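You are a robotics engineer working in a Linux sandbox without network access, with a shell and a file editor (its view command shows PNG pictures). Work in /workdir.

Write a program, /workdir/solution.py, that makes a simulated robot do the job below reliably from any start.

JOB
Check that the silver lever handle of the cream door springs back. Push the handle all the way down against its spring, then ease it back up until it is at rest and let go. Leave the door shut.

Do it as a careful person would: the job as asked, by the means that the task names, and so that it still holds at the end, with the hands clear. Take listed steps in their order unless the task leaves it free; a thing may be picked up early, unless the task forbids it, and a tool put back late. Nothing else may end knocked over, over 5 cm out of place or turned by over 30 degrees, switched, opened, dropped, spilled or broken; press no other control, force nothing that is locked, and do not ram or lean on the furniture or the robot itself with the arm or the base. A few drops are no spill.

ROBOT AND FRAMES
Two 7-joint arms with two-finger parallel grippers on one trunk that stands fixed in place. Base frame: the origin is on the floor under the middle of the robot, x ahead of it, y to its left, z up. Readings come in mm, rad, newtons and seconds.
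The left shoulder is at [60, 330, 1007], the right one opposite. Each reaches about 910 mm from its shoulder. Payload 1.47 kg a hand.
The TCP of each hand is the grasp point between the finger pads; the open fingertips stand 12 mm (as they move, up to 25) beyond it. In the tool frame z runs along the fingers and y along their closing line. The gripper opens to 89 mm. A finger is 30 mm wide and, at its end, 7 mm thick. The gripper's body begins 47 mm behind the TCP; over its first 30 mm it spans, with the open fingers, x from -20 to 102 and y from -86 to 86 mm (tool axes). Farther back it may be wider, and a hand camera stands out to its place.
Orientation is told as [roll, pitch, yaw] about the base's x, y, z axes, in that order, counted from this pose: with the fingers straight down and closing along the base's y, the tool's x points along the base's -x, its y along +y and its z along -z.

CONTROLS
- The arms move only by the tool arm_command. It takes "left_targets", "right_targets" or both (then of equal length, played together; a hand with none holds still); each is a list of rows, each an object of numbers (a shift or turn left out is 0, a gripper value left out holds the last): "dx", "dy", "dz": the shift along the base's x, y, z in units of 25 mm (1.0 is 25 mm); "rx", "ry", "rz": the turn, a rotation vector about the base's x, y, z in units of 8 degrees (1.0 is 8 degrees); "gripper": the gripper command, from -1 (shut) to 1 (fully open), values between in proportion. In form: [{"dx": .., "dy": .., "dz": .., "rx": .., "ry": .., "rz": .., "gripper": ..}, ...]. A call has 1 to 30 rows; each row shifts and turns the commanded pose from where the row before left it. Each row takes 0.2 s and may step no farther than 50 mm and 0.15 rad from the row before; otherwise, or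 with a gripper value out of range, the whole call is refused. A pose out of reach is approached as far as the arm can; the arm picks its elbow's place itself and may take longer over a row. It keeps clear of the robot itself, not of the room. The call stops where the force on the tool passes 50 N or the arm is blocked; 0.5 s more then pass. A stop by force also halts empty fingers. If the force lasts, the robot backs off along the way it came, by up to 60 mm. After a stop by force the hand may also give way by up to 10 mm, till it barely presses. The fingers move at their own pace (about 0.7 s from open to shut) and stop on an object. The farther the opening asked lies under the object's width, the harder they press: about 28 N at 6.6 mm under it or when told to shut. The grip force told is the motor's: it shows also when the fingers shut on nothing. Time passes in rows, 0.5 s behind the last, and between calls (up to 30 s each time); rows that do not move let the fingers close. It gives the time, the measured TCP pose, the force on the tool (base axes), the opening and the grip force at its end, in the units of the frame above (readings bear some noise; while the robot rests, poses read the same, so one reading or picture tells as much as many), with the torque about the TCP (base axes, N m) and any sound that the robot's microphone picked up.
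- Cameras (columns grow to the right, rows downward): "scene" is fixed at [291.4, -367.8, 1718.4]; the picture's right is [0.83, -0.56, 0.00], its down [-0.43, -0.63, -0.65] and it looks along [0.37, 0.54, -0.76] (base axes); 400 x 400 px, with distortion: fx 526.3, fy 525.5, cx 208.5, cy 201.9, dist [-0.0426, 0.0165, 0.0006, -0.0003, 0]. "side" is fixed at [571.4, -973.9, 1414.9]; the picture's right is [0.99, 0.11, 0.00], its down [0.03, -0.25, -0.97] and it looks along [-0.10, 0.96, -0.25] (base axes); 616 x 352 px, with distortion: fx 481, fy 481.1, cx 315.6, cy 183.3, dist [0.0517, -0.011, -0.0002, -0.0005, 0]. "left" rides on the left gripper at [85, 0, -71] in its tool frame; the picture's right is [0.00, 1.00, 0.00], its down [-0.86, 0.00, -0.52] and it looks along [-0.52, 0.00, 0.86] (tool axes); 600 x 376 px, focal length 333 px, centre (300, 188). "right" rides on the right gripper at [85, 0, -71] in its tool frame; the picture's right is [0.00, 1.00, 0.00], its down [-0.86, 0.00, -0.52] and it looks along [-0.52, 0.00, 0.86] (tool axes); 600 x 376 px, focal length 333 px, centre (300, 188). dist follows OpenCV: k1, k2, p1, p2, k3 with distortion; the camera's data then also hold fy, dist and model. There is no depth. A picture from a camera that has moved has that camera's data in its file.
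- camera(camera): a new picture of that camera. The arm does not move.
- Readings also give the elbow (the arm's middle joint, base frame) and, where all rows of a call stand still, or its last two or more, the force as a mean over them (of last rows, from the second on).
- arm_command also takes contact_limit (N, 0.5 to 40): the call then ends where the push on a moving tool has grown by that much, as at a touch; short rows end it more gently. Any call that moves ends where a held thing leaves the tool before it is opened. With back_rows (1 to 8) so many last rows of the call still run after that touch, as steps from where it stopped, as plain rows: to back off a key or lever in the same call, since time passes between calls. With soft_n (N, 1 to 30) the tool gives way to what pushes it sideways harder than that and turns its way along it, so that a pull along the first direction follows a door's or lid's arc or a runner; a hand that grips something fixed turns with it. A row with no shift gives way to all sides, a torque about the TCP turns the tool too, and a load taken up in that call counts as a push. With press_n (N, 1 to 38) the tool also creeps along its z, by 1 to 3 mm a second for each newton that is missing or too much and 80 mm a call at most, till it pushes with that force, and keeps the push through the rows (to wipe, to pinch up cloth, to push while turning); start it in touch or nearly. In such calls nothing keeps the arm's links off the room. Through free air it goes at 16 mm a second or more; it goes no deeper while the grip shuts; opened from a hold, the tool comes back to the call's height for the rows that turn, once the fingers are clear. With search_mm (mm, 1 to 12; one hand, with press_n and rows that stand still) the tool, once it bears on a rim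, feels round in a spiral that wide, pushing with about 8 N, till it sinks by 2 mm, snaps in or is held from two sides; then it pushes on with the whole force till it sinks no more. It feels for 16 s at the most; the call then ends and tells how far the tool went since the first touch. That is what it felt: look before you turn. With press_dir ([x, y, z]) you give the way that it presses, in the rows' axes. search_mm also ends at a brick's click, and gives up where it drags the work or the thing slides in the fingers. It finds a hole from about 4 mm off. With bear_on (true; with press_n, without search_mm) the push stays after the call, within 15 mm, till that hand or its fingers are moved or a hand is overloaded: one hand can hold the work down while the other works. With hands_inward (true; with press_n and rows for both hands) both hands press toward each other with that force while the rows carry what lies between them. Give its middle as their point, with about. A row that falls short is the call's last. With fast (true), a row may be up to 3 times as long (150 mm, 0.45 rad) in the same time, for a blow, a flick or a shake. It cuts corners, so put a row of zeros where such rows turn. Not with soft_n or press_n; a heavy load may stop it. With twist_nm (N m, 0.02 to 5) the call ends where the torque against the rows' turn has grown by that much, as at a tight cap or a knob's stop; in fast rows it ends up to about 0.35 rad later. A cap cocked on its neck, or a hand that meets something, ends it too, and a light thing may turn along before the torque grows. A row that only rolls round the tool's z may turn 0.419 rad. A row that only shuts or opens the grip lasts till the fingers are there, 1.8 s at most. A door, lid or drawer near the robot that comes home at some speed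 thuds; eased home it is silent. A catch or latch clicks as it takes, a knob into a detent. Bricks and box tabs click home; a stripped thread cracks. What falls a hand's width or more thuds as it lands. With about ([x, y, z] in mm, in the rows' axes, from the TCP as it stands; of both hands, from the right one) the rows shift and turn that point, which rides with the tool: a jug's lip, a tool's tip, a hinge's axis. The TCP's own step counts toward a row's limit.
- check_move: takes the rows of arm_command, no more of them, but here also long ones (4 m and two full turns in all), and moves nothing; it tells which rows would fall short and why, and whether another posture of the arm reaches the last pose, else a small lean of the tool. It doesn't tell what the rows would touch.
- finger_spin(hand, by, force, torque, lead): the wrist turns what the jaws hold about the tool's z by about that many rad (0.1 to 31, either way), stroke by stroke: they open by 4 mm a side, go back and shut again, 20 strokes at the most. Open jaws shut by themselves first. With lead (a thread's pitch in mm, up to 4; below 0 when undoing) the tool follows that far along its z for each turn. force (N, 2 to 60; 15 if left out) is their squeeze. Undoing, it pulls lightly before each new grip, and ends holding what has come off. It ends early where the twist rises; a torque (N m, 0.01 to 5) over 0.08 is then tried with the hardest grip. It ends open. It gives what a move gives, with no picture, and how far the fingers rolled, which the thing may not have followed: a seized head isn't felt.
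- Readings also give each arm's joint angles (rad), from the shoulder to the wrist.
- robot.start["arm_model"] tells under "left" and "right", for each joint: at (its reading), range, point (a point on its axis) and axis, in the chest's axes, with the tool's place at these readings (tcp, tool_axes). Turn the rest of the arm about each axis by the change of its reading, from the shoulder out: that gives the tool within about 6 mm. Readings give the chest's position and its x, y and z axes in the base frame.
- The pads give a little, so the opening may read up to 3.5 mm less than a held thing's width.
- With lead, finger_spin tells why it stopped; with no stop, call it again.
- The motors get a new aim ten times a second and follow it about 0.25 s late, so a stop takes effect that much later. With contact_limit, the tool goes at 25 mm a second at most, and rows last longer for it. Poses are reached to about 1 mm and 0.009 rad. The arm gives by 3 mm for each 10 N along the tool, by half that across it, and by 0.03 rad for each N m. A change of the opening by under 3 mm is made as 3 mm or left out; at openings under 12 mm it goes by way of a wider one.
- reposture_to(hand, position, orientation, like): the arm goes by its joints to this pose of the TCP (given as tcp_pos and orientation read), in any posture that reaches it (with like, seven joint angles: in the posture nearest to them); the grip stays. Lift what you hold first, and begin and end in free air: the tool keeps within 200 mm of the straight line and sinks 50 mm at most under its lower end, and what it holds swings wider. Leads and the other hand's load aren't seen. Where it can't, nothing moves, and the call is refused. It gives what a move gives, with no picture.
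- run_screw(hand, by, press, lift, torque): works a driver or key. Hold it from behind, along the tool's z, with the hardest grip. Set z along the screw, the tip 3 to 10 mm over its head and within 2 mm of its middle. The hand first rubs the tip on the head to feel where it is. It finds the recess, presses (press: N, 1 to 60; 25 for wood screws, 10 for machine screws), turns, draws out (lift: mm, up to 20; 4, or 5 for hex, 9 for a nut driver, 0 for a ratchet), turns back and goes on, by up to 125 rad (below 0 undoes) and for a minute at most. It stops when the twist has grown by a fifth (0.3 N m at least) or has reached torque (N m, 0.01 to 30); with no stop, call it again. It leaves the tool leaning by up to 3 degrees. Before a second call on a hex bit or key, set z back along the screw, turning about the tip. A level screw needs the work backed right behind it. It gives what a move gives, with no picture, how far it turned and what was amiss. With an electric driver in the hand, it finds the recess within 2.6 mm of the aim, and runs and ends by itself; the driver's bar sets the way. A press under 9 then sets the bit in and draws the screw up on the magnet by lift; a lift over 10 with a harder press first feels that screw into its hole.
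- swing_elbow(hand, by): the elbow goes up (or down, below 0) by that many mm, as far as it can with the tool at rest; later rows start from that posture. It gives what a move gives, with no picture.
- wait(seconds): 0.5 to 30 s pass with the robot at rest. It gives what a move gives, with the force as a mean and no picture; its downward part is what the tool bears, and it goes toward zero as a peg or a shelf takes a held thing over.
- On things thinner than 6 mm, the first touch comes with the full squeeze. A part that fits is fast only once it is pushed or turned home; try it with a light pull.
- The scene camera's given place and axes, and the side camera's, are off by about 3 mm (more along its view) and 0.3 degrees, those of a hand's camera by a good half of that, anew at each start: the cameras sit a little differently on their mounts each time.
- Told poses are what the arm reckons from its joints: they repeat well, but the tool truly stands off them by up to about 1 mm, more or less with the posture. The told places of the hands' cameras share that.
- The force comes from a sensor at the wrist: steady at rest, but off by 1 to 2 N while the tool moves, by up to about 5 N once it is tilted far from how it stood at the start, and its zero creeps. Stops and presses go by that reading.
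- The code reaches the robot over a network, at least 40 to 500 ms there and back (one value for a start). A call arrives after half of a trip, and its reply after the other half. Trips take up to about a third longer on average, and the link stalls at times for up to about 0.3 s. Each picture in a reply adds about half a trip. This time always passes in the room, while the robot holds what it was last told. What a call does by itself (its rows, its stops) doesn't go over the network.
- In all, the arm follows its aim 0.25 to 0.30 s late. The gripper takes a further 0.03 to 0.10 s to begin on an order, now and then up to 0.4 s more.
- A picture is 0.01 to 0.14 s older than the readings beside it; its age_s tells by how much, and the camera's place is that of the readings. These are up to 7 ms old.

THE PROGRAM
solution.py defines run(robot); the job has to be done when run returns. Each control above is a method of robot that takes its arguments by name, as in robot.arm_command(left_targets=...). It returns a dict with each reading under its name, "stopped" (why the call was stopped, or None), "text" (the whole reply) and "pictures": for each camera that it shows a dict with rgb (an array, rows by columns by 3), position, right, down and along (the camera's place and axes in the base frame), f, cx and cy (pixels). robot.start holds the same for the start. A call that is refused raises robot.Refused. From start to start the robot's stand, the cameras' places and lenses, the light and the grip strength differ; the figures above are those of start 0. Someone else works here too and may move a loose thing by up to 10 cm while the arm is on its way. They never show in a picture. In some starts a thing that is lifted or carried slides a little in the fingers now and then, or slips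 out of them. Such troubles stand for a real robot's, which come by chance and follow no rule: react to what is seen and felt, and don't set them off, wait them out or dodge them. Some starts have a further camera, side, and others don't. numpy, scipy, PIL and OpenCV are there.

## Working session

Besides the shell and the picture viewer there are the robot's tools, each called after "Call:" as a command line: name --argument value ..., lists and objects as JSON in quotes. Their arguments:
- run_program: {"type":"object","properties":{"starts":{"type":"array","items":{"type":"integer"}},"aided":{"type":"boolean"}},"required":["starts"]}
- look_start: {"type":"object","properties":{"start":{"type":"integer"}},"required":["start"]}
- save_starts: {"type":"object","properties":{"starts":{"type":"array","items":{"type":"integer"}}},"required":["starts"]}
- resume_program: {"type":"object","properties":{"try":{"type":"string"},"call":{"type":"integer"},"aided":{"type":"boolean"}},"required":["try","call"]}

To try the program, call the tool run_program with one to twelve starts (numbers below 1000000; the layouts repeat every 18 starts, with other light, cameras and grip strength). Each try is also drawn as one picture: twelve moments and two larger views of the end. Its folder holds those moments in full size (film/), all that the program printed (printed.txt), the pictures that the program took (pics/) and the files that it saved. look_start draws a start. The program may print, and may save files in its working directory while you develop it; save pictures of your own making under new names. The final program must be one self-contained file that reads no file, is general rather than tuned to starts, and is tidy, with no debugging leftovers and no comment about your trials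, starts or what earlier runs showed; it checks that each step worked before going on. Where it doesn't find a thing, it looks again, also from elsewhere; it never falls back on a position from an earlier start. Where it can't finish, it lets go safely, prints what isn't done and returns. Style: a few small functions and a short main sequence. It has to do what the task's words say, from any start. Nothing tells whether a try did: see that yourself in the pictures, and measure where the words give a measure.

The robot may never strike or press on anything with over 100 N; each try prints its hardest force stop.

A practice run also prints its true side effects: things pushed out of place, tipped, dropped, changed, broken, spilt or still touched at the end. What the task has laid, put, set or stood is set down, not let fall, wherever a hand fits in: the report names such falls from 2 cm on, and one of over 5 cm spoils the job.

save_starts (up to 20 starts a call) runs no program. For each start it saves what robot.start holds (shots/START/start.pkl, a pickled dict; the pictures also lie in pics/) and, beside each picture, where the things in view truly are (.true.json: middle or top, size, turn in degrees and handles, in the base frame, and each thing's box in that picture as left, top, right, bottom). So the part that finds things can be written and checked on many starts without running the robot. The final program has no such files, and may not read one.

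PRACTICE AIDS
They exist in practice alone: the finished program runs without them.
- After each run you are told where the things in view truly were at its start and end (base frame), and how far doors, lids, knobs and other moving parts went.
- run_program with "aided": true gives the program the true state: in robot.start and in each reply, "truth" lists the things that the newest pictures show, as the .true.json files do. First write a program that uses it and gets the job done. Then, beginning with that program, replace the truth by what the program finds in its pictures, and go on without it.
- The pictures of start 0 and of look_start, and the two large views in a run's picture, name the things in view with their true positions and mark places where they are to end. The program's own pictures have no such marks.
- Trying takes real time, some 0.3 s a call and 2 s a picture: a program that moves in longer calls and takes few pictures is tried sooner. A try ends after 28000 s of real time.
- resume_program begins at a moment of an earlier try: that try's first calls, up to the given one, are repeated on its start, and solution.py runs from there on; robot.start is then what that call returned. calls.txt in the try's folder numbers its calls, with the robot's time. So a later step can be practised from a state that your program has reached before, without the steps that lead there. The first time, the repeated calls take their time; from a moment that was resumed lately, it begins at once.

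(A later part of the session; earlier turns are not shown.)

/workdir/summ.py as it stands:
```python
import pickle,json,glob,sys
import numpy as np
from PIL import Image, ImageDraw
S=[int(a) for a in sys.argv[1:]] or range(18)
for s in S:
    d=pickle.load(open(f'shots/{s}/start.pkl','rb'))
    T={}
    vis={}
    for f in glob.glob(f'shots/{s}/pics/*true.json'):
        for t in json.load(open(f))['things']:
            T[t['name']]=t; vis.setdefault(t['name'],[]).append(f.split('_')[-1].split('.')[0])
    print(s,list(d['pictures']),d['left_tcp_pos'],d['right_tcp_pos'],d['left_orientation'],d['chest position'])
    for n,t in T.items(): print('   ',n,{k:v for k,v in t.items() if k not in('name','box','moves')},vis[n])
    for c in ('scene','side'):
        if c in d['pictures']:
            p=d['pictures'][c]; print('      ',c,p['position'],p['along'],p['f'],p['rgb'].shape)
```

```bash
cd /workdir; python summ.py $(seq 18 35) | grep -E "lever|^[0-9]" | cut -c1-170 | head -40
cat > kin.py <<'E'
import pickle,numpy as np
from scipy.spatial.transform import Rotation as Rot
from scipy.optimize import least_squares
d=pickle.load(open('shots/0/start.pkl','rb'))
M=d['arm_model']['right']; C=np.array(d['chest position'])
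def fk(q,allp=False):
    R=np.eye(3);p=np.zeros(3);pts=[]
    for i in range(7):
        a=np.array(M['axis'][i]);a/=np.linalg.norm(a);o=np.array(M['point'][i])
        pts.append(R@o+p+C)
        Ri=Rot.from_rotvec(a*(q[i]-M['at'][i])).as_matrix()
        p=p+R@(o-Ri@o);R=R@Ri
    P=R@np.array(M['tcp'])+p+C; A=R@np.array(M['tool_axes']).T
    return (P,A,pts) if allp else (P,A)
lo,hi=np.array(M['range']).T
def ik(P,A,q0):
    def f(q):
        p,a=fk(q); return np.r_[p-P,200*Rot.from_matrix(a@A.T).as_rotvec(),0.5*(q-q0)]
    r=least_squares(f,np.clip(q0,lo+.01,hi-.01),bounds=(lo,hi)); return r.x,np.linalg.norm(r.fun[:6])
if __name__=='__main__':
    np.set_printoptions(precision=2,suppress=True)
    n=np.array([.7071,.7071,0])
    for H in ([602,96,1022],[673,25,1022]):
      for sy in (1,-1):
        y=np.array([0,0,sy]);A=np.c_[np.cross(y,n),y,n]
        P0,A0=fk(M['at']); q=np.array(M['at']); P1=np.array(H)-100*n
        rv=Rot.from_matrix(A@A0.T).as_rotvec()
        for s in np.linspace(0,1,15)[1:]:
            q,e=ik(P0+s*(P1-P0),Rot.from_rotvec(rv*s).as_matrix()@A0,q)
        print(H,sy,'pre',q,round(e,1),fk(q,1)[2][3],np.linalg.norm(rv))
        q,e=ik(np.array(H),A,q); print('   grip',q,round(e,1),fk(q,1)[2][3])
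        piv=np.array(H)+70*np.array([.7071,-.7071,0])
        for a in (15,30,45):
            R=Rot.from_rotvec(-n*np.radians(a)).as_matrix()
            q,e=ik(piv+R@(H-piv),R@A,q)
        print('   down',q,round(e,1),fk(q,1)[2][3],fk(q)[0])
E
python kin.py
```

```text
18 ['scene', 'right', 'left', 'side'] [350.4, 174.3, 1226.9] [379.4, -98.7, 1208.1] [-0.002, 0.0, -0.002] [-0.1, 0.1, 1007.0]
    door lever {'centre': [679.0, 130.0, 1021.0], 'handles': [[602.0, 96.0, 1022.0]], 'axis': [-0.71, -0.71, 0.0], 'pivot': [693.0, 88.0, 1020.0], 'now': -0.0, 'shut_open
19 ['scene', 'right', 'left', 'side'] [362.6, 147.9, 1257.2] [363.6, -144.3, 1225.2] [0.0, 0.0, 0.0] [0.1, 0.0, 1006.8]
    door lever {'centre': [750.0, 59.0, 1021.0], 'handles': [[673.0, 25.0, 1022.0]], 'axis': [-0.71, -0.71, 0.0], 'pivot': [764.0, 17.0, 1020.0], 'now': -0.0, 'shut_open'
20 ['scene', 'right', 'left', 'side'] [370.1, 128.1, 1245.6] [347.0, -181.3, 1218.3] [0.004, -0.004, 0.0] [0.0, 0.1, 1007.1]
    door lever {'centre': [715.0, 94.0, 1021.0], 'handles': [[638.0, 61.0, 1022.0]], 'axis': [-0.71, -0.71, 0.0], 'pivot': [728.0, 52.0, 1020.0], 'now': -0.0, 'shut_open'
21 ['scene', 'right', 'left', 'side'] [348.7, 178.5, 1220.6] [304.6, -98.6, 1259.0] [0.0, 0.0, 0.0] [0.1, -0.1, 1007.1]
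    door lever {'centre': [679.0, 130.0, 1021.0], 'handles': [[602.0, 96.0, 1022.0]], 'axis': [-0.71, -0.71, 0.0], 'pivot': [693.0, 88.0, 1020.0], 'now': -0.0, 'shut_open
22 ['scene', 'right', 'left', 'side'] [353.9, 167.2, 1212.0] [345.4, -185.1, 1212.1] [0.0, 0.0, 0.0] [-0.1, -0.0, 1007.1]
    door lever {'centre': [750.0, 59.0, 1021.0], 'handles': [[673.0, 25.0, 1022.0]], 'axis': [-0.71, -0.71, 0.0], 'pivot': [764.0, 17.0, 1020.0], 'now': -0.0, 'shut_open'
23 ['scene', 'right', 'left', 'side'] [346.0, 183.7, 1233.8] [354.4, -167.1, 1231.2] [0.0, -0.002, 0.0] [-0.2, 0.2, 1007.1]
    door lever {'centre': [715.0, 94.0, 1021.0], 'handles': [[638.0, 61.0, 1022.0]], 'axis': [-0.71, -0.71, 0.0], 'pivot': [728.0, 52.0, 1020.0], 'now': -0.0, 'shut_open'
24 ['scene', 'right', 'left', 'side'] [339.5, 196.2, 1228.6] [362.8, -147.4, 1162.7] [-0.002, -0.002, 0.003] [0.1, 0.1, 1007.0]
    door lever {'centre': [679.0, 130.0, 1021.0], 'handles': [[602.0, 96.0, 1022.0]], 'axis': [-0.71, -0.71, 0.0], 'pivot': [693.0, 88.0, 1020.0], 'now': -0.0, 'shut_open
25 ['scene', 'right', 'left', 'side'] [355.0, 165.9, 1215.3] [298.8, -115.0, 1257.8] [0.0, -0.002, 0.002] [0.0, 0.1, 1007.0]
    door lever {'centre': [750.0, 59.0, 1021.0], 'handles': [[673.0, 25.0, 1022.0]], 'axis': [-0.71, -0.71, 0.0], 'pivot': [764.0, 17.0, 1020.0], 'now': -0.0, 'shut_open'
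26 ['scene', 'right', 'left', 'side'] [351.9, 172.4, 1256.1] [360.3, -152.1, 1223.8] [0.0, -0.002, 0.0] [0.1, 0.1, 1007.0]
    door lever {'centre': [715.0, 94.0, 1021.0], 'handles': [[638.0, 61.0, 1022.0]], 'axis': [-0.71, -0.71, 0.0], 'pivot': [728.0, 52.0, 1020.0], 'now': -0.0, 'shut_open'
27 ['scene', 'right', 'left', 'side'] [340.5, 193.1, 1191.2] [359.8, -155.1, 1248.5] [-0.004, -0.002, -0.002] [-0.0, 0.1, 1007.1]
    door lever {'centre': [679.0, 130.0, 1021.0], 'handles': [[602.0, 96.0, 1022.0]], 'axis': [-0.71, -0.71, 0.0], 'pivot': [693.0, 88.0, 1020.0], 'now': -0.0, 'shut_open
28 ['scene', 'right', 'left', 'side'] [357.1, 160.2, 1217.1] [336.8, -198.9, 1254.3] [0.002, -0.002, 0.0] [-0.1, -0.2, 1006.8]
    door lever {'centre': [750.0, 59.0, 1021.0], 'handles': [[673.0, 25.0, 1022.0]], 'axis': [-0.71, -0.71, 0.0], 'pivot': [764.0, 17.0, 1020.0], 'now': -0.0, 'shut_open'
29 ['scene', 'right', 'left', 'side'] [361.6, 150.6, 1239.2] [371.1, -125.0, 1161.2] [0.0, -0.002, 0.0] [0.1, 0.2, 1006.8]
    door lever {'centre': [715.0, 94.0, 1021.0], 'handles': [[638.0, 61.0, 1022.0]], 'axis': [-0.71, -0.71, 0.0], 'pivot': [728.0, 52.0, 1020.0], 'now': -0.0, 'shut_open'
30 ['scene', 'right', 'left', 'side'] [367.1, 136.8, 1224.7] [339.7, -194.5, 1159.9] [0.0, -0.001, 0.0] [0.2, -0.1, 1007.2]
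    door lever {'centre': [750.0, 59.0, 1021.0], 'handles': [[673.0, 25.0, 1022.0]], 'axis': [-0.71, -0.71, 0.0], 'pivot': [764.0, 17.0, 1020.0], 'now': -0.0, 'shut_open'
31 ['scene', 'right', 'left', 'side'] [354.9, 164.7, 1152.5] [369.9, -128.4, 1160.3] [0.0, 0.0, -0.002] [-0.1, 0.1, 1006.9]
    door lever {'centre': [715.0, 94.0, 1021.0], 'handles': [[638.0, 61.0, 1022.0]], 'axis': [-0.71, -0.71, 0.0], 'pivot': [728.0, 52.0, 1020.0], 'now': -0.0, 'shut_open'
32 ['scene', 'right', 'left', 'side'] [361.9, 150.5, 1223.2] [337.7, -198.4, 1192.5] [0.002, 0.0, 0.0] [-0.1, 0.1, 1006.9]
    door lever {'centre': [750.0, 59.0, 1021.0], 'handles': [[673.0, 25.0, 1022.0]], 'axis': [-0.71, -0.71, 0.0], 'pivot': [764.0, 17.0, 1020.0], 'now': -0.0, 'shut_open'
33 ['scene', 'right', 'left', 'side'] [363.2, 145.3, 1181.5] [372.8, -121.0, 1198.7] [0.0, 0.0, 0.0] [-0.1, -0.1, 1007.1]
    door lever {'centre': [715.0, 94.0, 1021.0], 'handles': [[638.0, 61.0, 1022.0]], 'axis': [-0.71, -0.71, 0.0], 'pivot': [728.0, 52.0, 1020.0], 'now': -0.0, 'shut_open'
34 ['scene', 'right', 'left', 'side'] [360.8, 152.7, 1236.3] [352.1, -173.1, 1177.9] [-0.002, 0.0, 0.0] [-0.2, -0.1, 1007.0]
    door lever {'centre': [715.0, 94.0, 1021.0], 'handles': [[638.0, 61.0, 1022.0]], 'axis': [-0.71, -0.71, 0.0], 'pivot': [728.0, 52.0, 1020.0], 'now': -0.0, 'shut_open'
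35 ['scene', 'right', 'left', 'side'] [365.7, 139.4, 1182.7] [357.6, -159.1, 1230.9] [0.0, 0.0, 0.0] [0.1, -0.1, 1007.0]
    door lever {'centre': [715.0, 94.0, 1021.0], 'handles': [[638.0, 61.0, 1022.0]], 'axis': [-0.71, -0.71, 0.0], 'pivot': [728.0, 52.0, 1020.0], 'now': -0.0, 'shut_open'
[602, 96, 1022] 1 pre [ 2.65 -0.97 -1.87  2.45 -0.14 -1.12 -2.42] 0.0 [ 303.39 -404.52 1160.86] 1.7180540275673928
   grip [ 2.9  -1.08 -1.95  2.06 -0.11 -0.96 -2.48] 0.0 [ 330.94 -347.41 1128.5 ]
   down [ 3.04 -1.   -2.28  2.   -0.29 -1.03 -2.92] 0.0 [ 327.45 -316.96 1136.54] [616.5  81.5 972.5]
[602, 96, 1022] -1 pre [ 2.23 -1.42 -1.53  2.32 -3.05  0.62 -3.05] 6.6 [ 277.91 -527.22 1052.74] 2.593435408677929
   grip [ 2.55 -1.41 -1.59  1.94 -3.05  0.56 -3.05] 6.7 [ 329.31 -447.98 1051.93]
   down [ 2.78 -0.72 -2.03  1.97 -3.05  0.67 -3.05] 36.9 [ 273.64 -359.75 1211.82] [612.14  88.07 979.04]
[673, 25, 1022] 1 pre [ 2.34 -1.24 -1.73  2.38 -0.23 -0.81 -2.65] 0.0 [ 291.63 -494.97 1094.16] 1.7180540275673928
   grip [ 2.64 -1.3  -1.78  2.   -0.19 -0.72 -2.68] 0.0 [ 334.58 -420.98 1076.25]
   down [ 2.72 -1.22 -2.07  1.91 -0.5  -0.77 -3.05] 0.0 [ 337.89 -402.77 1084.14] [687.5  10.5 972.5]
[673, 25, 1022] -1 pre [ 2.14 -1.42 -1.55  2.12 -3.05  0.33 -3.05] 9.9 [ 259.75 -545.49 1053.29] 2.593435408677929
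   grip [ 2.48 -1.41 -1.61  1.74 -3.05  0.29 -3.05] 9.1 [ 320.64 -466.5  1050.64]
   down [ 2.72 -0.75 -2.08  1.81 -3.05  0.48 -3.05] 57.2 [ 278.46 -377.82 1203.12] [682.57  21.14 982.5 ]
```

```bash
cd /workdir; cat > kin2.py <<'E'
from kin import *
np.set_printoptions(precision=2,suppress=True,linewidth=150)
n=np.array([.7071,.7071,0]); t=np.array([-.7071,.7071,0])
rng=np.random.default_rng(0)
for H in ([602,96,1022],[673,25,1022]):
  for tilt in (0,20,35):
    y=np.array([0,0,1]);A=np.c_[np.cross(y,n),y,n]
    A=Rot.from_rotvec(t*np.radians(tilt)).as_matrix()@A
    P0,A0=fk(M['at']); q=np.array(M['at']); P1=np.array(H)-100*A[:,2]
    rv=Rot.from_matrix(A@A0.T).as_rotvec()
    for s in np.linspace(0,1,15)[1:]:
        q,e=ik(P0+s*(P1-P0),Rot.from_rotvec(rv*s).as_matrix()@A0,q)
    print(H,tilt,A[:,2],'pre',q,round(e,1),fk(q,1)[2][3])
    q,e=ik(np.array(H),A,q); print('   grip',q,round(e,1),fk(q,1)[2][3])
    piv=np.array(H)-70*t
    for a in (15,30,45):
        R=Rot.from_rotvec(-n*np.radians(a)).as_matrix()
        q,e=ik(piv+R@(H-piv),R@A,q)
    print('   down',q,round(e,1),fk(q,1)[2][3],fk(q)[0])
H=np.array([638,61,1022.])
for sy in (1,-1):
    y=np.array([0,0,sy]);A=np.c_[np.cross(y,n),y,n]
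    piv=H-70*t;R=Rot.from_rotvec(-n*np.radians(20)).as_matrix()
    out=[]
    for k in range(60):
        q,e=ik(piv+R@(H-piv),R@A,rng.uniform(lo,hi))
        if e<1: out.append((np.minimum(q-lo,hi-q).min(),q,fk(q,1)[2][3]))
    out.sort(key=lambda o:-o[0])
    print(sy)
    for o in out[:12]: print(round(o[0],2),o[1],o[2])
E
python kin2.py
cat > solution.py <<'E'
import pickle
import numpy as np
from scipy.spatial.transform import Rotation as Rot
R0=np.diag([-1.,1,-1])
UP=np.array([0,0,1.])
class Arm:
    def __init__(s,robot):
        s.robot=robot; s.take(robot.start)
    def take(s,r):
        s.r=r; s.p=np.array(r['right_tcp_pos']); s.R=Rot.from_euler('xyz',r['right_orientation']).as_matrix()@R0
    def go(s,p,R,**kw):
        d=p-s.p; rv=Rot.from_matrix(R@s.R.T).as_rotvec()
        n=int(max(1,np.ceil(np.linalg.norm(d)/25),np.ceil(np.linalg.norm(rv)/.1)))
        row=dict(zip(('dx','dy','dz','rx','ry','rz'),map(float,np.r_[d/25/n,np.degrees(rv)/8/n])))
        r=s.robot.arm_command(right_targets=[row]*n,**kw); s.take(r)
        print(r['text']); print(list(r),list(r.get('pictures',{})), 'err',s.p-p)
def run(robot):
    L=[t for t in robot.start['truth'] if t['name']=='door lever'][0]
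    H=np.array(L['handles'][0]); n=-np.array(L['axis']); n/=np.linalg.norm(n); t=np.cross(UP,n)
    a=Arm(robot); pics=[]
    def tilt(deg,yaw=0):
        return Rot.from_rotvec(UP*(np.arctan2(n[1],n[0])+np.radians(yaw))).as_matrix()@Rot.from_euler('y',-deg,degrees=True).as_matrix()@R0
    def shot():
        r=robot.camera(camera='right'); pics.append(r['pictures']['right']); print(list(r))
    a.go(np.array([380,-140,1200.]),tilt(30)); shot()
    a.go(H-130*n+90*UP-20*t,tilt(35)); shot()
    a.go(H-60*n+110*UP-20*t,tilt(5)); shot()
    a.go(H-110*n+20*UP-20*t,tilt(55)); shot()
    A=np.c_[t,UP,n]
    a.go(H-120*n,A); shot()
    a.go(H-50*n,A); shot()
    pickle.dump((pics,L),open('views.pkl','wb'))
E
```

```text
[602, 96, 1022] 0 [0.71 0.71 0.  ] pre [ 2.65 -0.97 -1.87  2.45 -0.14 -1.12 -2.42] 0.0 [ 303.39 -404.52 1160.86]
   grip [ 2.9  -1.08 -1.95  2.06 -0.11 -0.96 -2.48] 0.0 [ 330.94 -347.41 1128.5 ]
   down [ 3.04 -1.   -2.28  2.   -0.29 -1.03 -2.92] 0.0 [ 327.45 -316.96 1136.54] [616.5  81.5 972.5]
[602, 96, 1022] 20 [ 0.66  0.66 -0.34] pre [ 2.37 -0.4  -1.61  2.42  0.21 -0.55 -2.14] 0.0 [ 180.41 -373.4  1275.55]
   grip [ 2.96 -0.63 -2.07  2.06  0.36 -0.56 -2.39] 0.0 [ 258.01 -319.84 1228.76]
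   down [ 3.05 -0.8  -2.2   2.09  0.21 -0.9  -3.05] 26.1 [ 293.85 -307.61 1189.47] [615.33  68.54 975.04]
[602, 96, 1022] 35 [ 0.58  0.58 -0.57] pre [ 1.47 -0.05 -0.74  2.19  0.76  0.04 -2.39] 0.0 [  97.68 -308.27 1301.35]
   grip [ 1.21  0.36 -0.52  1.83  1.41  0.16 -2.88] 0.0 [ 136.03 -203.49 1265.39]
   down [ 0.95  0.56 -0.08  1.88  0.97 -0.6  -3.04] 0.0 [ 180.46 -169.53 1226.73] [616.5  81.5 972.5]
[673, 25, 1022] 0 [0.71 0.71 0.  ] pre [ 2.34 -1.24 -1.73  2.38 -0.23 -0.81 -2.65] 0.0 [ 291.63 -494.97 1094.16]
   grip [ 2.64 -1.3  -1.78  2.   -0.19 -0.72 -2.68] 0.0 [ 334.58 -420.98 1076.25]
   down [ 2.72 -1.22 -2.07  1.91 -0.5  -0.77 -3.05] 0.0 [ 337.89 -402.77 1084.14] [687.5  10.5 972.5]
[673, 25, 1022] 20 [ 0.66  0.66 -0.34] pre [ 2.22 -0.66 -1.58  2.32  0.25 -0.4  -2.47] 0.0 [ 210.57 -441.98 1237.8 ]
   grip [ 2.71 -0.78 -1.94  1.98  0.3  -0.41 -2.57] 0.0 [ 279.61 -377.51 1201.91]
   down [ 3.04 -0.79 -2.34  1.97  0.17 -0.81 -3.03] 0.0 [ 296.52 -315.1  1186.78] [687.5  10.5 972.5]
[673, 25, 1022] 35 [ 0.58  0.58 -0.57] pre [ 1.37  0.07 -0.89  2.03  1.15  0.3  -2.84] 0.0 [ 110.09 -286.72 1297.1 ]
   grip [ 1.15  0.46 -0.73  1.74  1.51  0.43 -3.  ] 0.0 [ 159.27 -194.35 1252.53]
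   down [ 0.48  0.58  0.24  1.87  0.71 -0.59 -3.05] 0.0 [ 233.97 -225.81 1224.69] [687.5  10.5 972.5]
1
0.56 [ 0.38  0.73  0.1   1.93 -0.37 -1.1  -1.82] [ 276.03 -238.15 1189.73]
0.45 [-2.26 -0.83  2.56  1.89 -0.31 -1.21 -1.38] [ 237.46 -157.51 1172.2 ]
0.4 [ 1.09  0.98 -0.9   1.87 -0.24 -1.26 -1.12] [ 217.05 -116.56 1142.42]
0.36 [ 1.22  1.19 -1.17  1.86 -0.15 -1.3  -0.84] [ 199.94  -83.46 1097.64]
0.33 [-1.84 -1.48  1.68  1.85 -0.03 -1.32 -0.49] [ 187.89  -62.08 1028.56]
0.32 [-0.33  1.13  1.13  2.01 -0.28 -0.89 -2.73] [ 335.21 -373.19 1111.2 ]
0.3 [ 2.71 -1.72 -1.47  2.05  0.06 -0.82  2.58] [ 345.12 -405.18  967.71]
0.29 [-0.23  0.54  0.83  1.94  2.76  0.69  1.11] [ 245.79 -333.38 1239.27]
0.29 [-0.33  0.62  0.96  1.93  2.77  0.66  1.02] [ 257.39 -352.31 1228.39]
0.28 [0.46 0.38 0.07 1.98 2.78 0.81 1.45] [ 199.23 -256.48 1259.43]
0.27 [ 2.7  -0.74 -2.04  1.92  2.78  0.61  0.86] [ 273.77 -378.84 1207.98]
0.27 [ 2.7  -0.74 -2.04  1.92  2.78  0.61  0.86] [ 274.52 -380.05 1206.88]
-1
0.79 [-0.37  1.22  1.23  2.02 -0.24 -0.86  0.26] [ 339.95 -385.49 1090.72]
0.77 [-0.31  1.11  1.1   2.01 -0.29 -0.89  0.45] [ 333.78 -369.69 1116.24]
0.76 [-0.29  1.08  1.06  2.01 -0.3  -0.9   0.5 ] [ 331.44 -363.87 1123.78]
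0.69 [-0.42  1.37  1.37  2.04 -0.16 -0.84  0.02] [ 345.12 -399.79 1054.95]
0.69 [-0.11  0.88  0.75  1.98 -0.36 -0.97  0.84] [ 313.14 -320.44 1162.89]
0.63 [ 0.09  0.79  0.48  1.96 -0.38 -1.03  1.07] [ 296.93 -283.79 1180.82]
0.52 [-0.44  1.54  1.51  2.05 -0.06 -0.82 -0.26] [ 347.16 -407.2  1014.07]
0.52 [ 0.57  0.74 -0.15  1.92 -0.36 -1.14  1.48] [ 262.41 -209.2  1188.51]
0.5 [ 0.69  0.76 -0.31  1.91 -0.34 -1.16  1.58] [ 253.39 -190.31 1184.78]
0.38 [-2.   -1.04  2.16  1.87 -0.22 -1.27  2.11] [ 211.43 -105.49 1130.39]
0.35 [-1.89 -1.25  1.91  1.85 -0.13 -1.31  2.38] [ 196.34  -76.69 1083.36]
0.34 [-1.85 -1.39  1.76  1.85 -0.06 -1.32  2.55] [ 190.21  -65.74 1049.53]
```

Call:
run_program --starts '[2]' --aided true

```text
start 2: the program ran to its end; ended at 19 s after 12 calls; force stops 0; side effects: none; picture: runs/003_start2/film.png
truly, at the start (base frame, mm): door lever middle [715.0, 94.0, 1021.0], turned to -0.0 degrees (shut 0.0, open 40.0); door middle [511.0, 298.0, 999.0], turned to 0.0 degrees (shut 0.0, open 100.0)
truly, at the end (base frame, mm): door lever middle [715.0, 94.0, 1021.0], turned to -0.0 degrees (shut 0.0, open 40.0); door middle [511.0, 298.0, 999.0], turned to 0.0 degrees (shut 0.0, open 100.0)
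truly, parts that move: door lever turns from 0 (shut) to 40 (open) degrees: -0 at the start, -0 to -0 on the way, -0 at the end; door turns from 0 (shut) to 100 (open) degrees: 0 at the start, 0 to 0 on the way, 0 at the end
_force: [0.1, 0.2, 0.2]
left_ft_torque: [-0.03, 0.01, -0.01]
left_opening: 88.8
left_finger_force: 0.0
left_joint angles: [1.045, -0.41, -0.365, 1.864, -0.145, 1.662, -2.447]
left_elbow: [40.0, 402.0, 1295.1]
right_tcp_pos: [553.2, -24.1, 1022.0]
right_orientation: [1.569, 0.003, -0.786]
right_wrist_force: [0.0, -0.4, 0.0]
right_ft_torque: [-0.01, 0.02, 0.03]
right_opening: 88.8
right_finger_force: 0.0
right_joint angles: [2.115, -1.909, -1.524, 2.318, -2.89, 0.532, -0.532]
right_elbow: [248.0, -540.3, 912.0]
right joints allow a turn about the tool's z of: [3.665, -2.967]
chest position: [-0.2, 0.1, 1006.8]
chest axes: [[1.0, 0.0, 0.0], [0.0, 1.0, 0.0], [0.0, 0.0, 1.0]]
['stopped', 'text', 't', 'left_tcp_pos', 'left_orientation', 'left_wrist_force', 'left_ft_torque', 'left_opening', 'left_finger_force', 'left_joint angles', 'left_elbow', 'right_tcp_pos', 'right_orientation', 'right_wrist_force', 'right_ft_torque', 'right_opening', 'right_finger_force', 'right_joint angles', 'right_elbow', "right joints allow a turn about the tool's z of", 'chest position', 'chest axes', 'truth', 'pictures'] [] err [ 0.05281374 -0.24718626  0.        ]
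['stopped', 'text', 'taken', 'truth', 'pictures']
t: 18.2
left_tcp_pos: [362.1, 148.1, 1156.2]
left_orientation: [0.002, -0.002, 0.0]
left_wrist_force: [0.0, 0.0, 0.3]
left_ft_torque: [0.01, 0.01, 0.0]
left_opening: 88.8
left_finger_force: 0.0
left_joint angles: [1.045, -0.41, -0.365, 1.864, -0.145, 1.663, -2.447]
left_elbow: [40.0, 402.0, 1295.1]
right_tcp_pos: [602.1, 25.7, 1022.7]
right_orientation: [1.569, -0.005, -0.786]
right_wrist_force: [0.3, -0.3, 0.3]
right_ft_torque: [-0.04, 0.04, 0.07]
right_opening: 88.8
right_finger_force: 0.1
right_joint angles: [2.354, -1.841, -1.475, 2.072, -2.939, 0.508, -0.452]
right_elbow: [296.8, -494.1, 933.1]
right joints allow a turn about the tool's z of: [3.665, -2.967]
chest position: [-0.2, 0.1, 1006.8]
chest axes: [[1.0, 0.0, 0.0], [0.0, 1.0, 0.0], [0.0, 0.0, 1.0]]
['stopped', 'text', 't', 'left_tcp_pos', 'left_orientation', 'left_wrist_force', 'left_ft_torque', 'left_opening', 'left_finger_force', 'left_joint angles', 'left_elbow', 'right_tcp_pos', 'right_orientation', 'right_wrist_force', 'right_ft_torque', 'right_opening', 'right_finger_force', 'right_joint angles', 'right_elbow', "right joints allow a turn about the tool's z of", 'chest position', 'chest axes', 'truth', 'pictures'] [] err [-0.54466094  0.05533906  0.7       ]
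['stopped', 'text', 'taken', 'truth', 'pictures']
```

```bash
cd /workdir; ls runs/003_start2 runs/003_start2/*/; cat runs/003_start2/calls.txt | cut -c1-200; grep -E "^right_(joint|elbow|tcp)|err" runs/003_start2/printed.txt | sed 's/.*pictures..//' 
python - <<'E'
import pickle,numpy as np
from PIL import Image
p,L=pickle.load(open('runs/003_start2/views.pkl','rb'))
M=Image.new('RGB',(1800,752))
for k,v in enumerate(p): M.paste(Image.fromarray(v['rgb']),(k%3*600,k//3*376))
M.save('m.png')
E
```

```text
runs/003_start2:
calls.txt
film
film.png
pics
printed.txt
solution.py
views.pkl

runs/003_start2/film/:
00_0s.png
01_0s.png
02_6s.png
03_6s.png
04_6s.png
05_12s.png
06_12s.png
07_17s.png
08_17s.png
09_17s.png
10_19s.png
11_19s.png

runs/003_start2/pics/:
000_left.json
000_left.png
000_right.json
000_right.png
000_scene.json
000_scene.png
000_side.json
000_side.png
002_right.json
002_right.png
005_right.json
005_right.png
007_right.json
007_right.png
010_right.json
010_right.png
012_right.json
012_right.png
015_right.json
015_right.png
1 2.8 s arm_command
2 3.1 s camera
3 5.9 s arm_command
4 6.2 s camera
5 8.4 s arm_command
6 8.7 s camera
7 11.5 s arm_command
8 11.8 s camera
9 16.3 s arm_command
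10 16.6 s camera
11 18.2 s arm_command
12 18.5 s camera
right_tcp_pos: [380.2, -139.6, 1199.4]
right_joint angles: [1.449, -0.897, -0.525, 2.133, -0.524, 1.3, -2.925]
right_elbow: [62.1, -531.9, 1224.9]
 [] err [ 0.2  0.4 -0.6]
right_tcp_pos: [560.1, -45.5, 1112.9]
right_joint angles: [2.093, -0.682, -1.286, 1.911, -0.775, 0.881, -2.927]
right_elbow: [189.9, -454.8, 1244.2]
 [] err [-0.11825407 -0.43398282  0.9       ]
right_tcp_pos: [600.8, -4.7, 1127.6]
right_joint angles: [3.056, -0.756, -1.85, 0.951, -0.771, 1.66, -3.067]
right_elbow: [274.8, -297.9, 1209.9]
 [] err [-8.91572875 -9.13145751 -4.4       ]
right_tcp_pos: [574.4, -31.1, 1042.2]
right_joint angles: [2.098, -0.801, -1.524, 2.157, -1.475, 0.312, -2.438]
right_elbow: [210.1, -484.3, 1213.2]
 [] err [ 0.03961031 -0.17611845  0.2       ]
right_tcp_pos: [553.2, -24.1, 1022.0]
right_joint angles: [2.115, -1.909, -1.524, 2.318, -2.89, 0.532, -0.532]
right_elbow: [248.0, -540.3, 912.0]
 [] err [ 0.05281374 -0.24718626  0.        ]
right_tcp_pos: [602.1, 25.7, 1022.7]
right_joint angles: [2.354, -1.841, -1.475, 2.072, -2.939, 0.508, -0.452]
right_elbow: [296.8, -494.1, 933.1]
 [] err [-0.54466094  0.05533906  0.7       ]
```

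View /workdir/m.png

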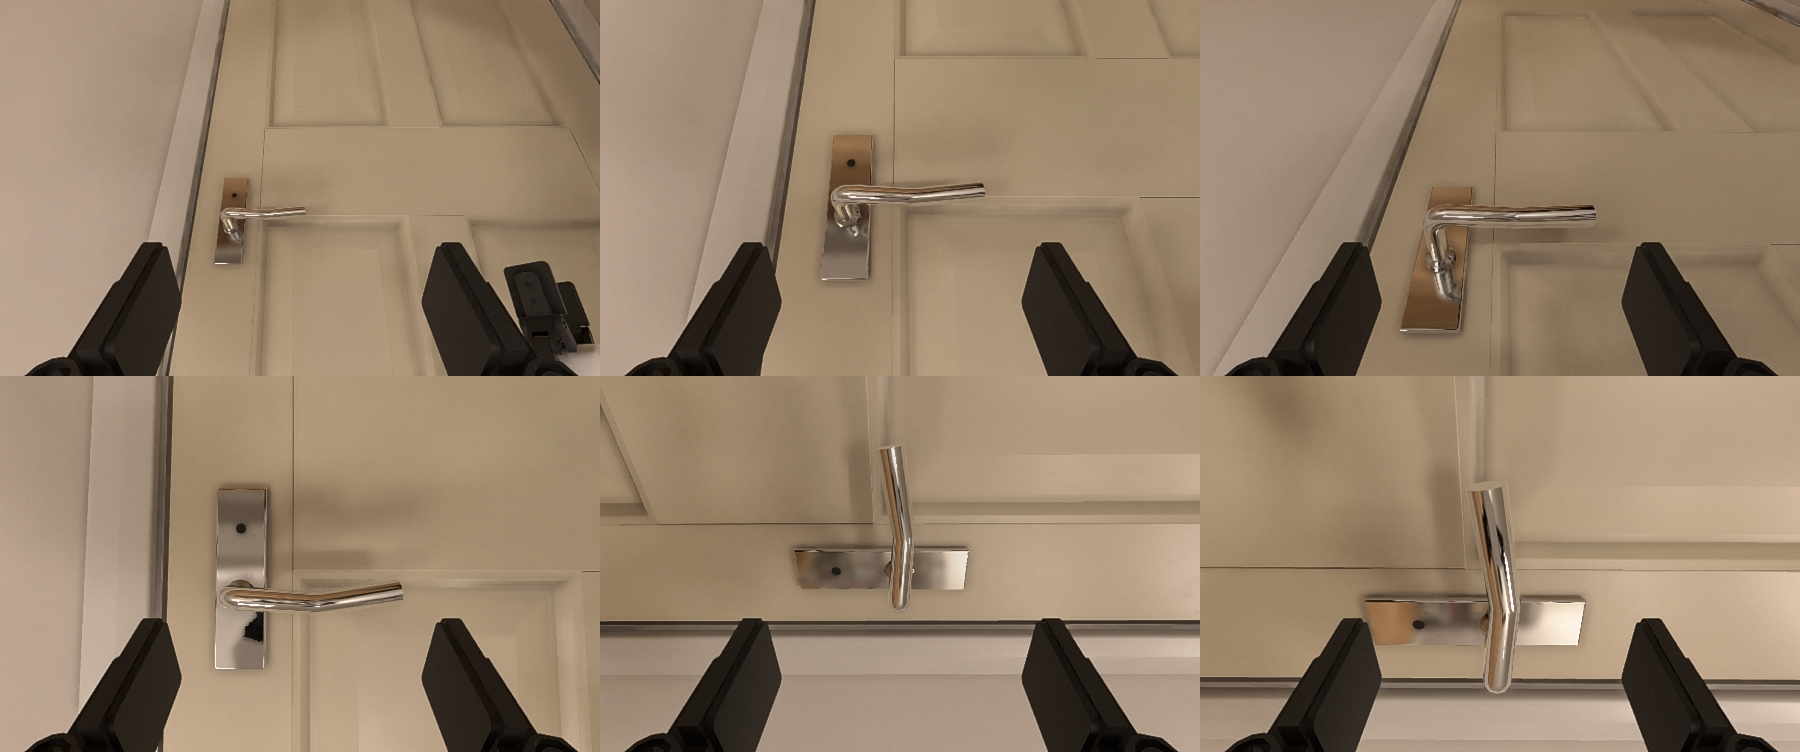

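View /workdir/runs/003_start2/film.png

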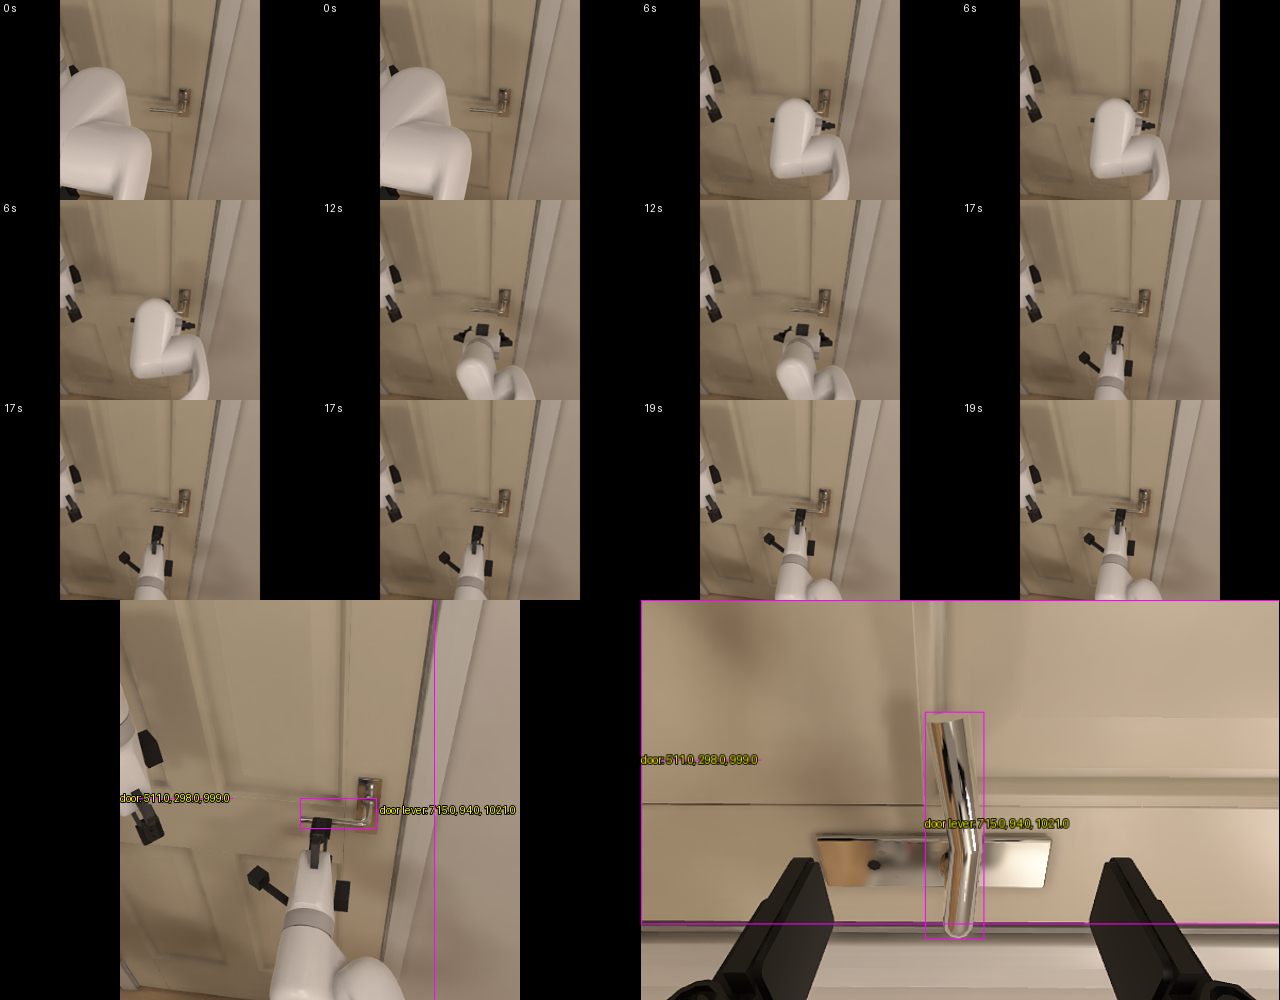

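```bash
cd /workdir; cat > geo.py <<'E'
import pickle,numpy as np,cv2
from PIL import Image
np.set_printoptions(precision=1,suppress=True)
p,L=pickle.load(open('runs/003_start2/views.pkl','rb'))
piv=np.array([728.4,52.4,1020]);n=np.array([1,1,0])/2**.5;t=np.array([-1,1,0])/2**.5;up=np.array([0,0,1.])
def proj(v,P):
    d=P-v['position'];z=d@v['along']
    return np.stack([v['cx']+v['f']*(d@v['right'])/z,v['cy']+v['f']*(d@v['down'])/z],-1)
def rect(v,off,s=3):
    a,b=np.meshgrid(np.arange(150,-40,-1/s),np.arange(80,-100,-1/s))
    P=piv+a[...,None]*t+b[...,None]*up-off*n
    uv=proj(v,P).astype(np.float32)
    im=cv2.remap(v['rgb'],uv[...,0],uv[...,1],cv2.INTER_CUBIC)
    for x in range(-40,150,20): cv2.line(im,((150-x)*s,0),((150-x)*s,6),(0,0,255)); cv2.putText(im,str(x),((150-x)*s-8,18),0,.35,(0,0,255))
    for z in range(-100,80,20): cv2.line(im,(0,(80-z)*s),(6,(80-z)*s),(0,0,255)); cv2.putText(im,str(z),(8,(80-z)*s+4),0,.35,(0,0,255))
    cv2.drawMarker(im,(150*s,80*s),(0,255,0),markerSize=8)
    return im
if __name__=='__main__':
    r1=np.hstack([rect(p[i],5) for i in (2,3,4)]); r2=np.hstack([rect(p[i],58) for i in (2,3,4)])
    Image.fromarray(np.vstack([r1,r2])).save('m.png')
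E
python geo.py
```

```text
(no output)
```

View /workdir/m.png

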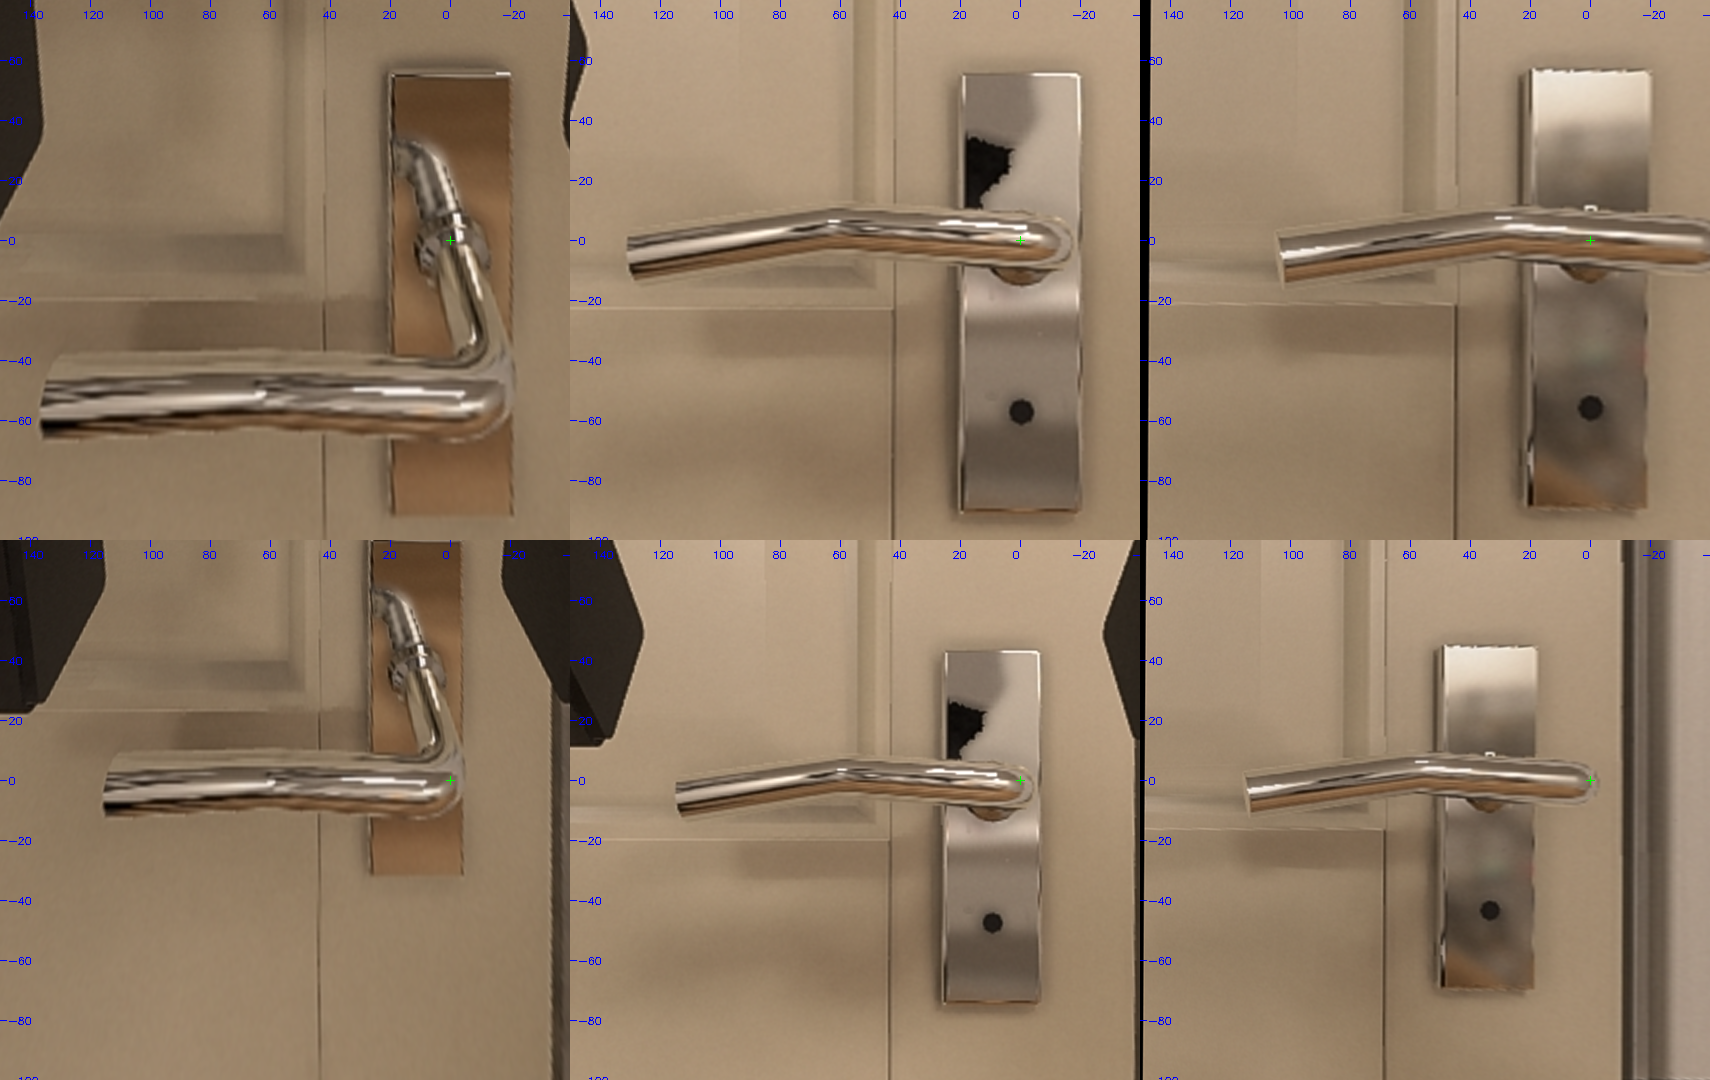

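```bash
cd /workdir; cat > solution.py <<'E'
import pickle
import numpy as np
from scipy.spatial.transform import Rotation as Rot
np.set_printoptions(precision=2,suppress=True,linewidth=200)
R0=np.diag([-1.,1,-1])
UP=np.array([0,0,1.])
class Arm:
    def __init__(s,robot):
        s.robot=robot; s.take(robot.start)
    def take(s,r):
        s.r=r; s.p=np.array(r['right_tcp_pos']); s.R=Rot.from_euler('xyz',r['right_orientation']).as_matrix()@R0
    def go(s,p,R,**kw):
        d=p-s.p; rv=Rot.from_matrix(R@s.R.T).as_rotvec()
        n=int(max(1,np.ceil(np.linalg.norm(d)/25),np.ceil(np.linalg.norm(rv)/.1)))
        s.rows(d,rv,n,**kw)
    def rows(s,d,rv,n,still=0,**kw):
        row=dict(zip(('dx','dy','dz','rx','ry','rz'),map(float,np.r_[d/25/n,np.degrees(rv)/8/n])))
        r=s.robot.arm_command(right_targets=[row]*n+[{}]*still,**kw); s.take(r)
def run(robot):
    L=[t for t in robot.start['truth'] if t['name']=='door lever'][0]
    piv=np.array(L['pivot']); n=-np.array(L['axis']); n/=np.linalg.norm(n); t=np.cross(UP,n)
    a=Arm(robot)
    def tilt(deg,yaw=0):
        return Rot.from_rotvec(UP*(np.arctan2(n[1],n[0])+np.radians(yaw))).as_matrix()@Rot.from_euler('y',-deg,degrees=True).as_matrix()@R0
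    H=piv+85*t-54*n-1.5*UP
    a.go(np.array([380,-140,1200.]),tilt(30))
    a.go(H-130*n+90*UP-20*t,tilt(35))
    a.go(H-110*n+20*UP-20*t,tilt(55))
    A=Rot.from_rotvec(-n*np.radians(7)).as_matrix()@np.c_[t,UP,n]
    a.go(H-120*n,A)
    a.go(H,A,contact_limit=8)
    B=np.c_[t,UP,n]
    def log(tag):
        r=a.r; F=np.array(r['right_wrist_force']); T=np.array(r['right_ft_torque'])
        M=-(T+np.cross((a.p-piv)/1000,F))@n
        q=(a.p-piv)@B
        print(tag,r['t'],'pos',q,'ang %.1f'%np.degrees(np.arctan2(-q[1],q[0])),'roll %.1f'%np.degrees(-Rot.from_matrix(a.R@A.T).as_rotvec()@n),'F',F@B,'T',T@B,'M %.2f'%M,r['right_opening'],r['right_finger_force'],[x['now'] for x in r['truth']],r['stopped'],[l for l in r['text'].split('\n') if 'sound' in l or 'hear' in l])
    log('at')
    a.take(robot.arm_command(right_targets=[{'gripper':-1}]+[{}]*3)); log('shut')
    done=0
    for k in range(16):
        a.rows(np.zeros(3),-n*np.radians(3),2,still=2,about=list(piv-a.p)); log('down'); done+=1
        if np.linalg.norm(a.r['right_wrist_force'])>38 or a.r['stopped']: break
    print(a.r['text'])
    robot.camera(camera='right')
    for k in range(done):
        a.rows(np.zeros(3),n*np.radians(3),2,still=2,about=list(piv-a.p)); log('up')
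    a.take(robot.arm_command(right_targets=[{'gripper':1}]+[{}]*3)); log('open')
    a.go(H-120*n,A); log('away')
E
```

```text
(no output)
```

Call:
run_program --starts '[0]' --aided true

```text
start 0: the program ran to its end; ended at 87 s after 41 calls; force stops 0; side effects: none; picture: runs/004_start0/film.png
truly, at the start (base frame, mm): door lever middle [679.0, 130.0, 1021.0], turned to -0.0 degrees (shut 0.0, open 40.0); door middle [475.0, 334.0, 999.0], turned to 0.0 degrees (shut 0.0, open 100.0)
truly, at the end (base frame, mm): door lever middle [678.0, 128.0, 1021.0], turned to -0.0 degrees (shut 0.0, open 40.0); door middle [475.0, 333.0, 999.0], turned to 0.1 degrees (shut 0.0, open 100.0)
truly, parts that move: door lever turns from 0 (shut) to 40 (open) degrees: -0 at the start, -0 to 40 on the way, -0 at the end; door turns from 0 (shut) to 100 (open) degrees: 0 at the start, 0 to 0.2 on the way, 0.1 at the end
 0.0003], [0.0, 1.0, -0.0001], [-0.0003, 0.0001, 1.0]]
up 53.3 pos [ 65.41 -54.3  -55.23] ang 39.7 roll 41.6 F [ 1.7   5.2  -0.57] T [-0.01  0.16  0.07] M -0.50 15.6 28.3 [40.0, 0.1] None []
up 55.4 pos [ 67.81 -51.2  -54.94] ang 37.1 roll 38.8 F [ 2.26  4.9  -1.13] T [ 0.2   0.02 -0.18] M -0.26 15.6 28.0 [37.5, 0.1] None []
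up 57.3 pos [ 70.14 -47.9  -55.3 ] ang 34.3 roll 36.0 F [ 2.4   3.7  -0.14] T [-0.03 -0.04 -0.07] M -0.30 15.6 27.4 [34.7, 0.1] None []
up 59.1 pos [ 72.69 -44.   -55.44] ang 31.2 roll 32.8 F [ 2.26  3.7  -1.13] T [-0.14 -0.1  -0.11] M -0.26 15.6 28.2 [31.5, 0.2] None []
up 61.0 pos [ 74.39 -40.8  -54.87] ang 28.7 roll 30.1 F [ 1.77  5.2  -1.2 ] T [ 0.33  0.38 -0.19] M -0.27 15.6 27.9 [28.9, 0.1] None []
up 62.8 pos [ 76.65 -36.4  -55.58] ang 25.4 roll 27.1 F [ 2.9   3.7  -0.78] T [-0.13 -0.13 -0.15] M -0.24 15.6 27.9 [25.8, 0.1] None []
up 64.7 pos [ 78.35 -32.5  -54.73] ang 22.5 roll 24.2 F [ 1.91  5.2  -1.91] T [ 0.21  0.23 -0.24] M -0.23 15.6 27.8 [22.9, 0.1] None []
up 66.5 pos [ 79.9  -28.6  -55.15] ang 19.7 roll 21.3 F [ 1.34  4.9  -1.48] T [ 0.11  0.12 -0.22] M -0.21 15.6 27.6 [20.1, 0.1] None []
up 68.4 pos [ 81.6  -24.3  -55.15] ang 16.6 roll 18.3 F [ 2.05  4.6  -0.78] T [ 0.23  0.06 -0.19] M -0.23 15.6 27.9 [17.1, 0.1] None []
up 70.3 pos [ 82.73 -19.6  -55.01] ang 13.3 roll 15.0 F [ 2.33  4.6  -0.64] T [ 0.04  0.09 -0.21] M -0.21 15.6 28.0 [13.8, 0.1] None []
up 72.3 pos [ 83.65 -15.5  -55.23] ang 10.5 roll 12.1 F [ 1.56  4.3  -0.71] T [ 0.2  0.3 -0.2] M -0.19 15.6 28.1 [10.9, 0.1] None []
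up 74.2 pos [ 84.29 -10.9  -54.73] ang 7.4 roll 9.1 F [ 2.12  3.8  -0.42] T [ 0.06  0.19 -0.18] M -0.17 15.6 27.2 [7.9, 0.1] None []
up 76.0 pos [ 84.85  -6.4  -55.3 ] ang 4.3 roll 6.1 F [ 2.47  4.8  -0.64] T [ 0.18  0.15 -0.25] M -0.17 15.6 27.6 [4.9, 0.1] None []
up 77.9 pos [ 85.06  -2.   -55.23] ang 1.3 roll 3.0 F [ 2.62  4.2  -0.35] T [ 0.05 -0.17 -0.25] M -0.12 15.6 28.0 [1.8, 0.1] None []
up 79.8 pos [ 84.92   0.9  -55.23] ang -0.6 roll 0.9 F [2.69 1.9  0.57] T [ 0.25  0.28 -0.69] M 0.53 15.6 27.9 [-0.0, 0.1] None ['heard: thud']
up 81.7 pos [ 84.5    0.9  -55.23] ang -0.6 roll -1.6 F [ 3.32 -3.   -0.64] T [-0.02 -0.18 -0.93] M 1.18 16.8 28.2 [-0.0, 0.1] None []
open 84.4 pos [ 84.     0.7  -55.01] ang -0.5 roll -1.8 F [-0.85  0.6  -1.13] T [ 0.09  0.14 -0.01] M -0.04 88.8 0.0 [-0.0, 0.1] None []
away 86.5 pos [  83.09    2.   -174.87] ang -1.4 roll -1.8 F [-1.06  0.6  -1.63] T [0.1  0.17 0.  ] M -0.05 88.8 0.1 [-0.0, 0.1] None []
```

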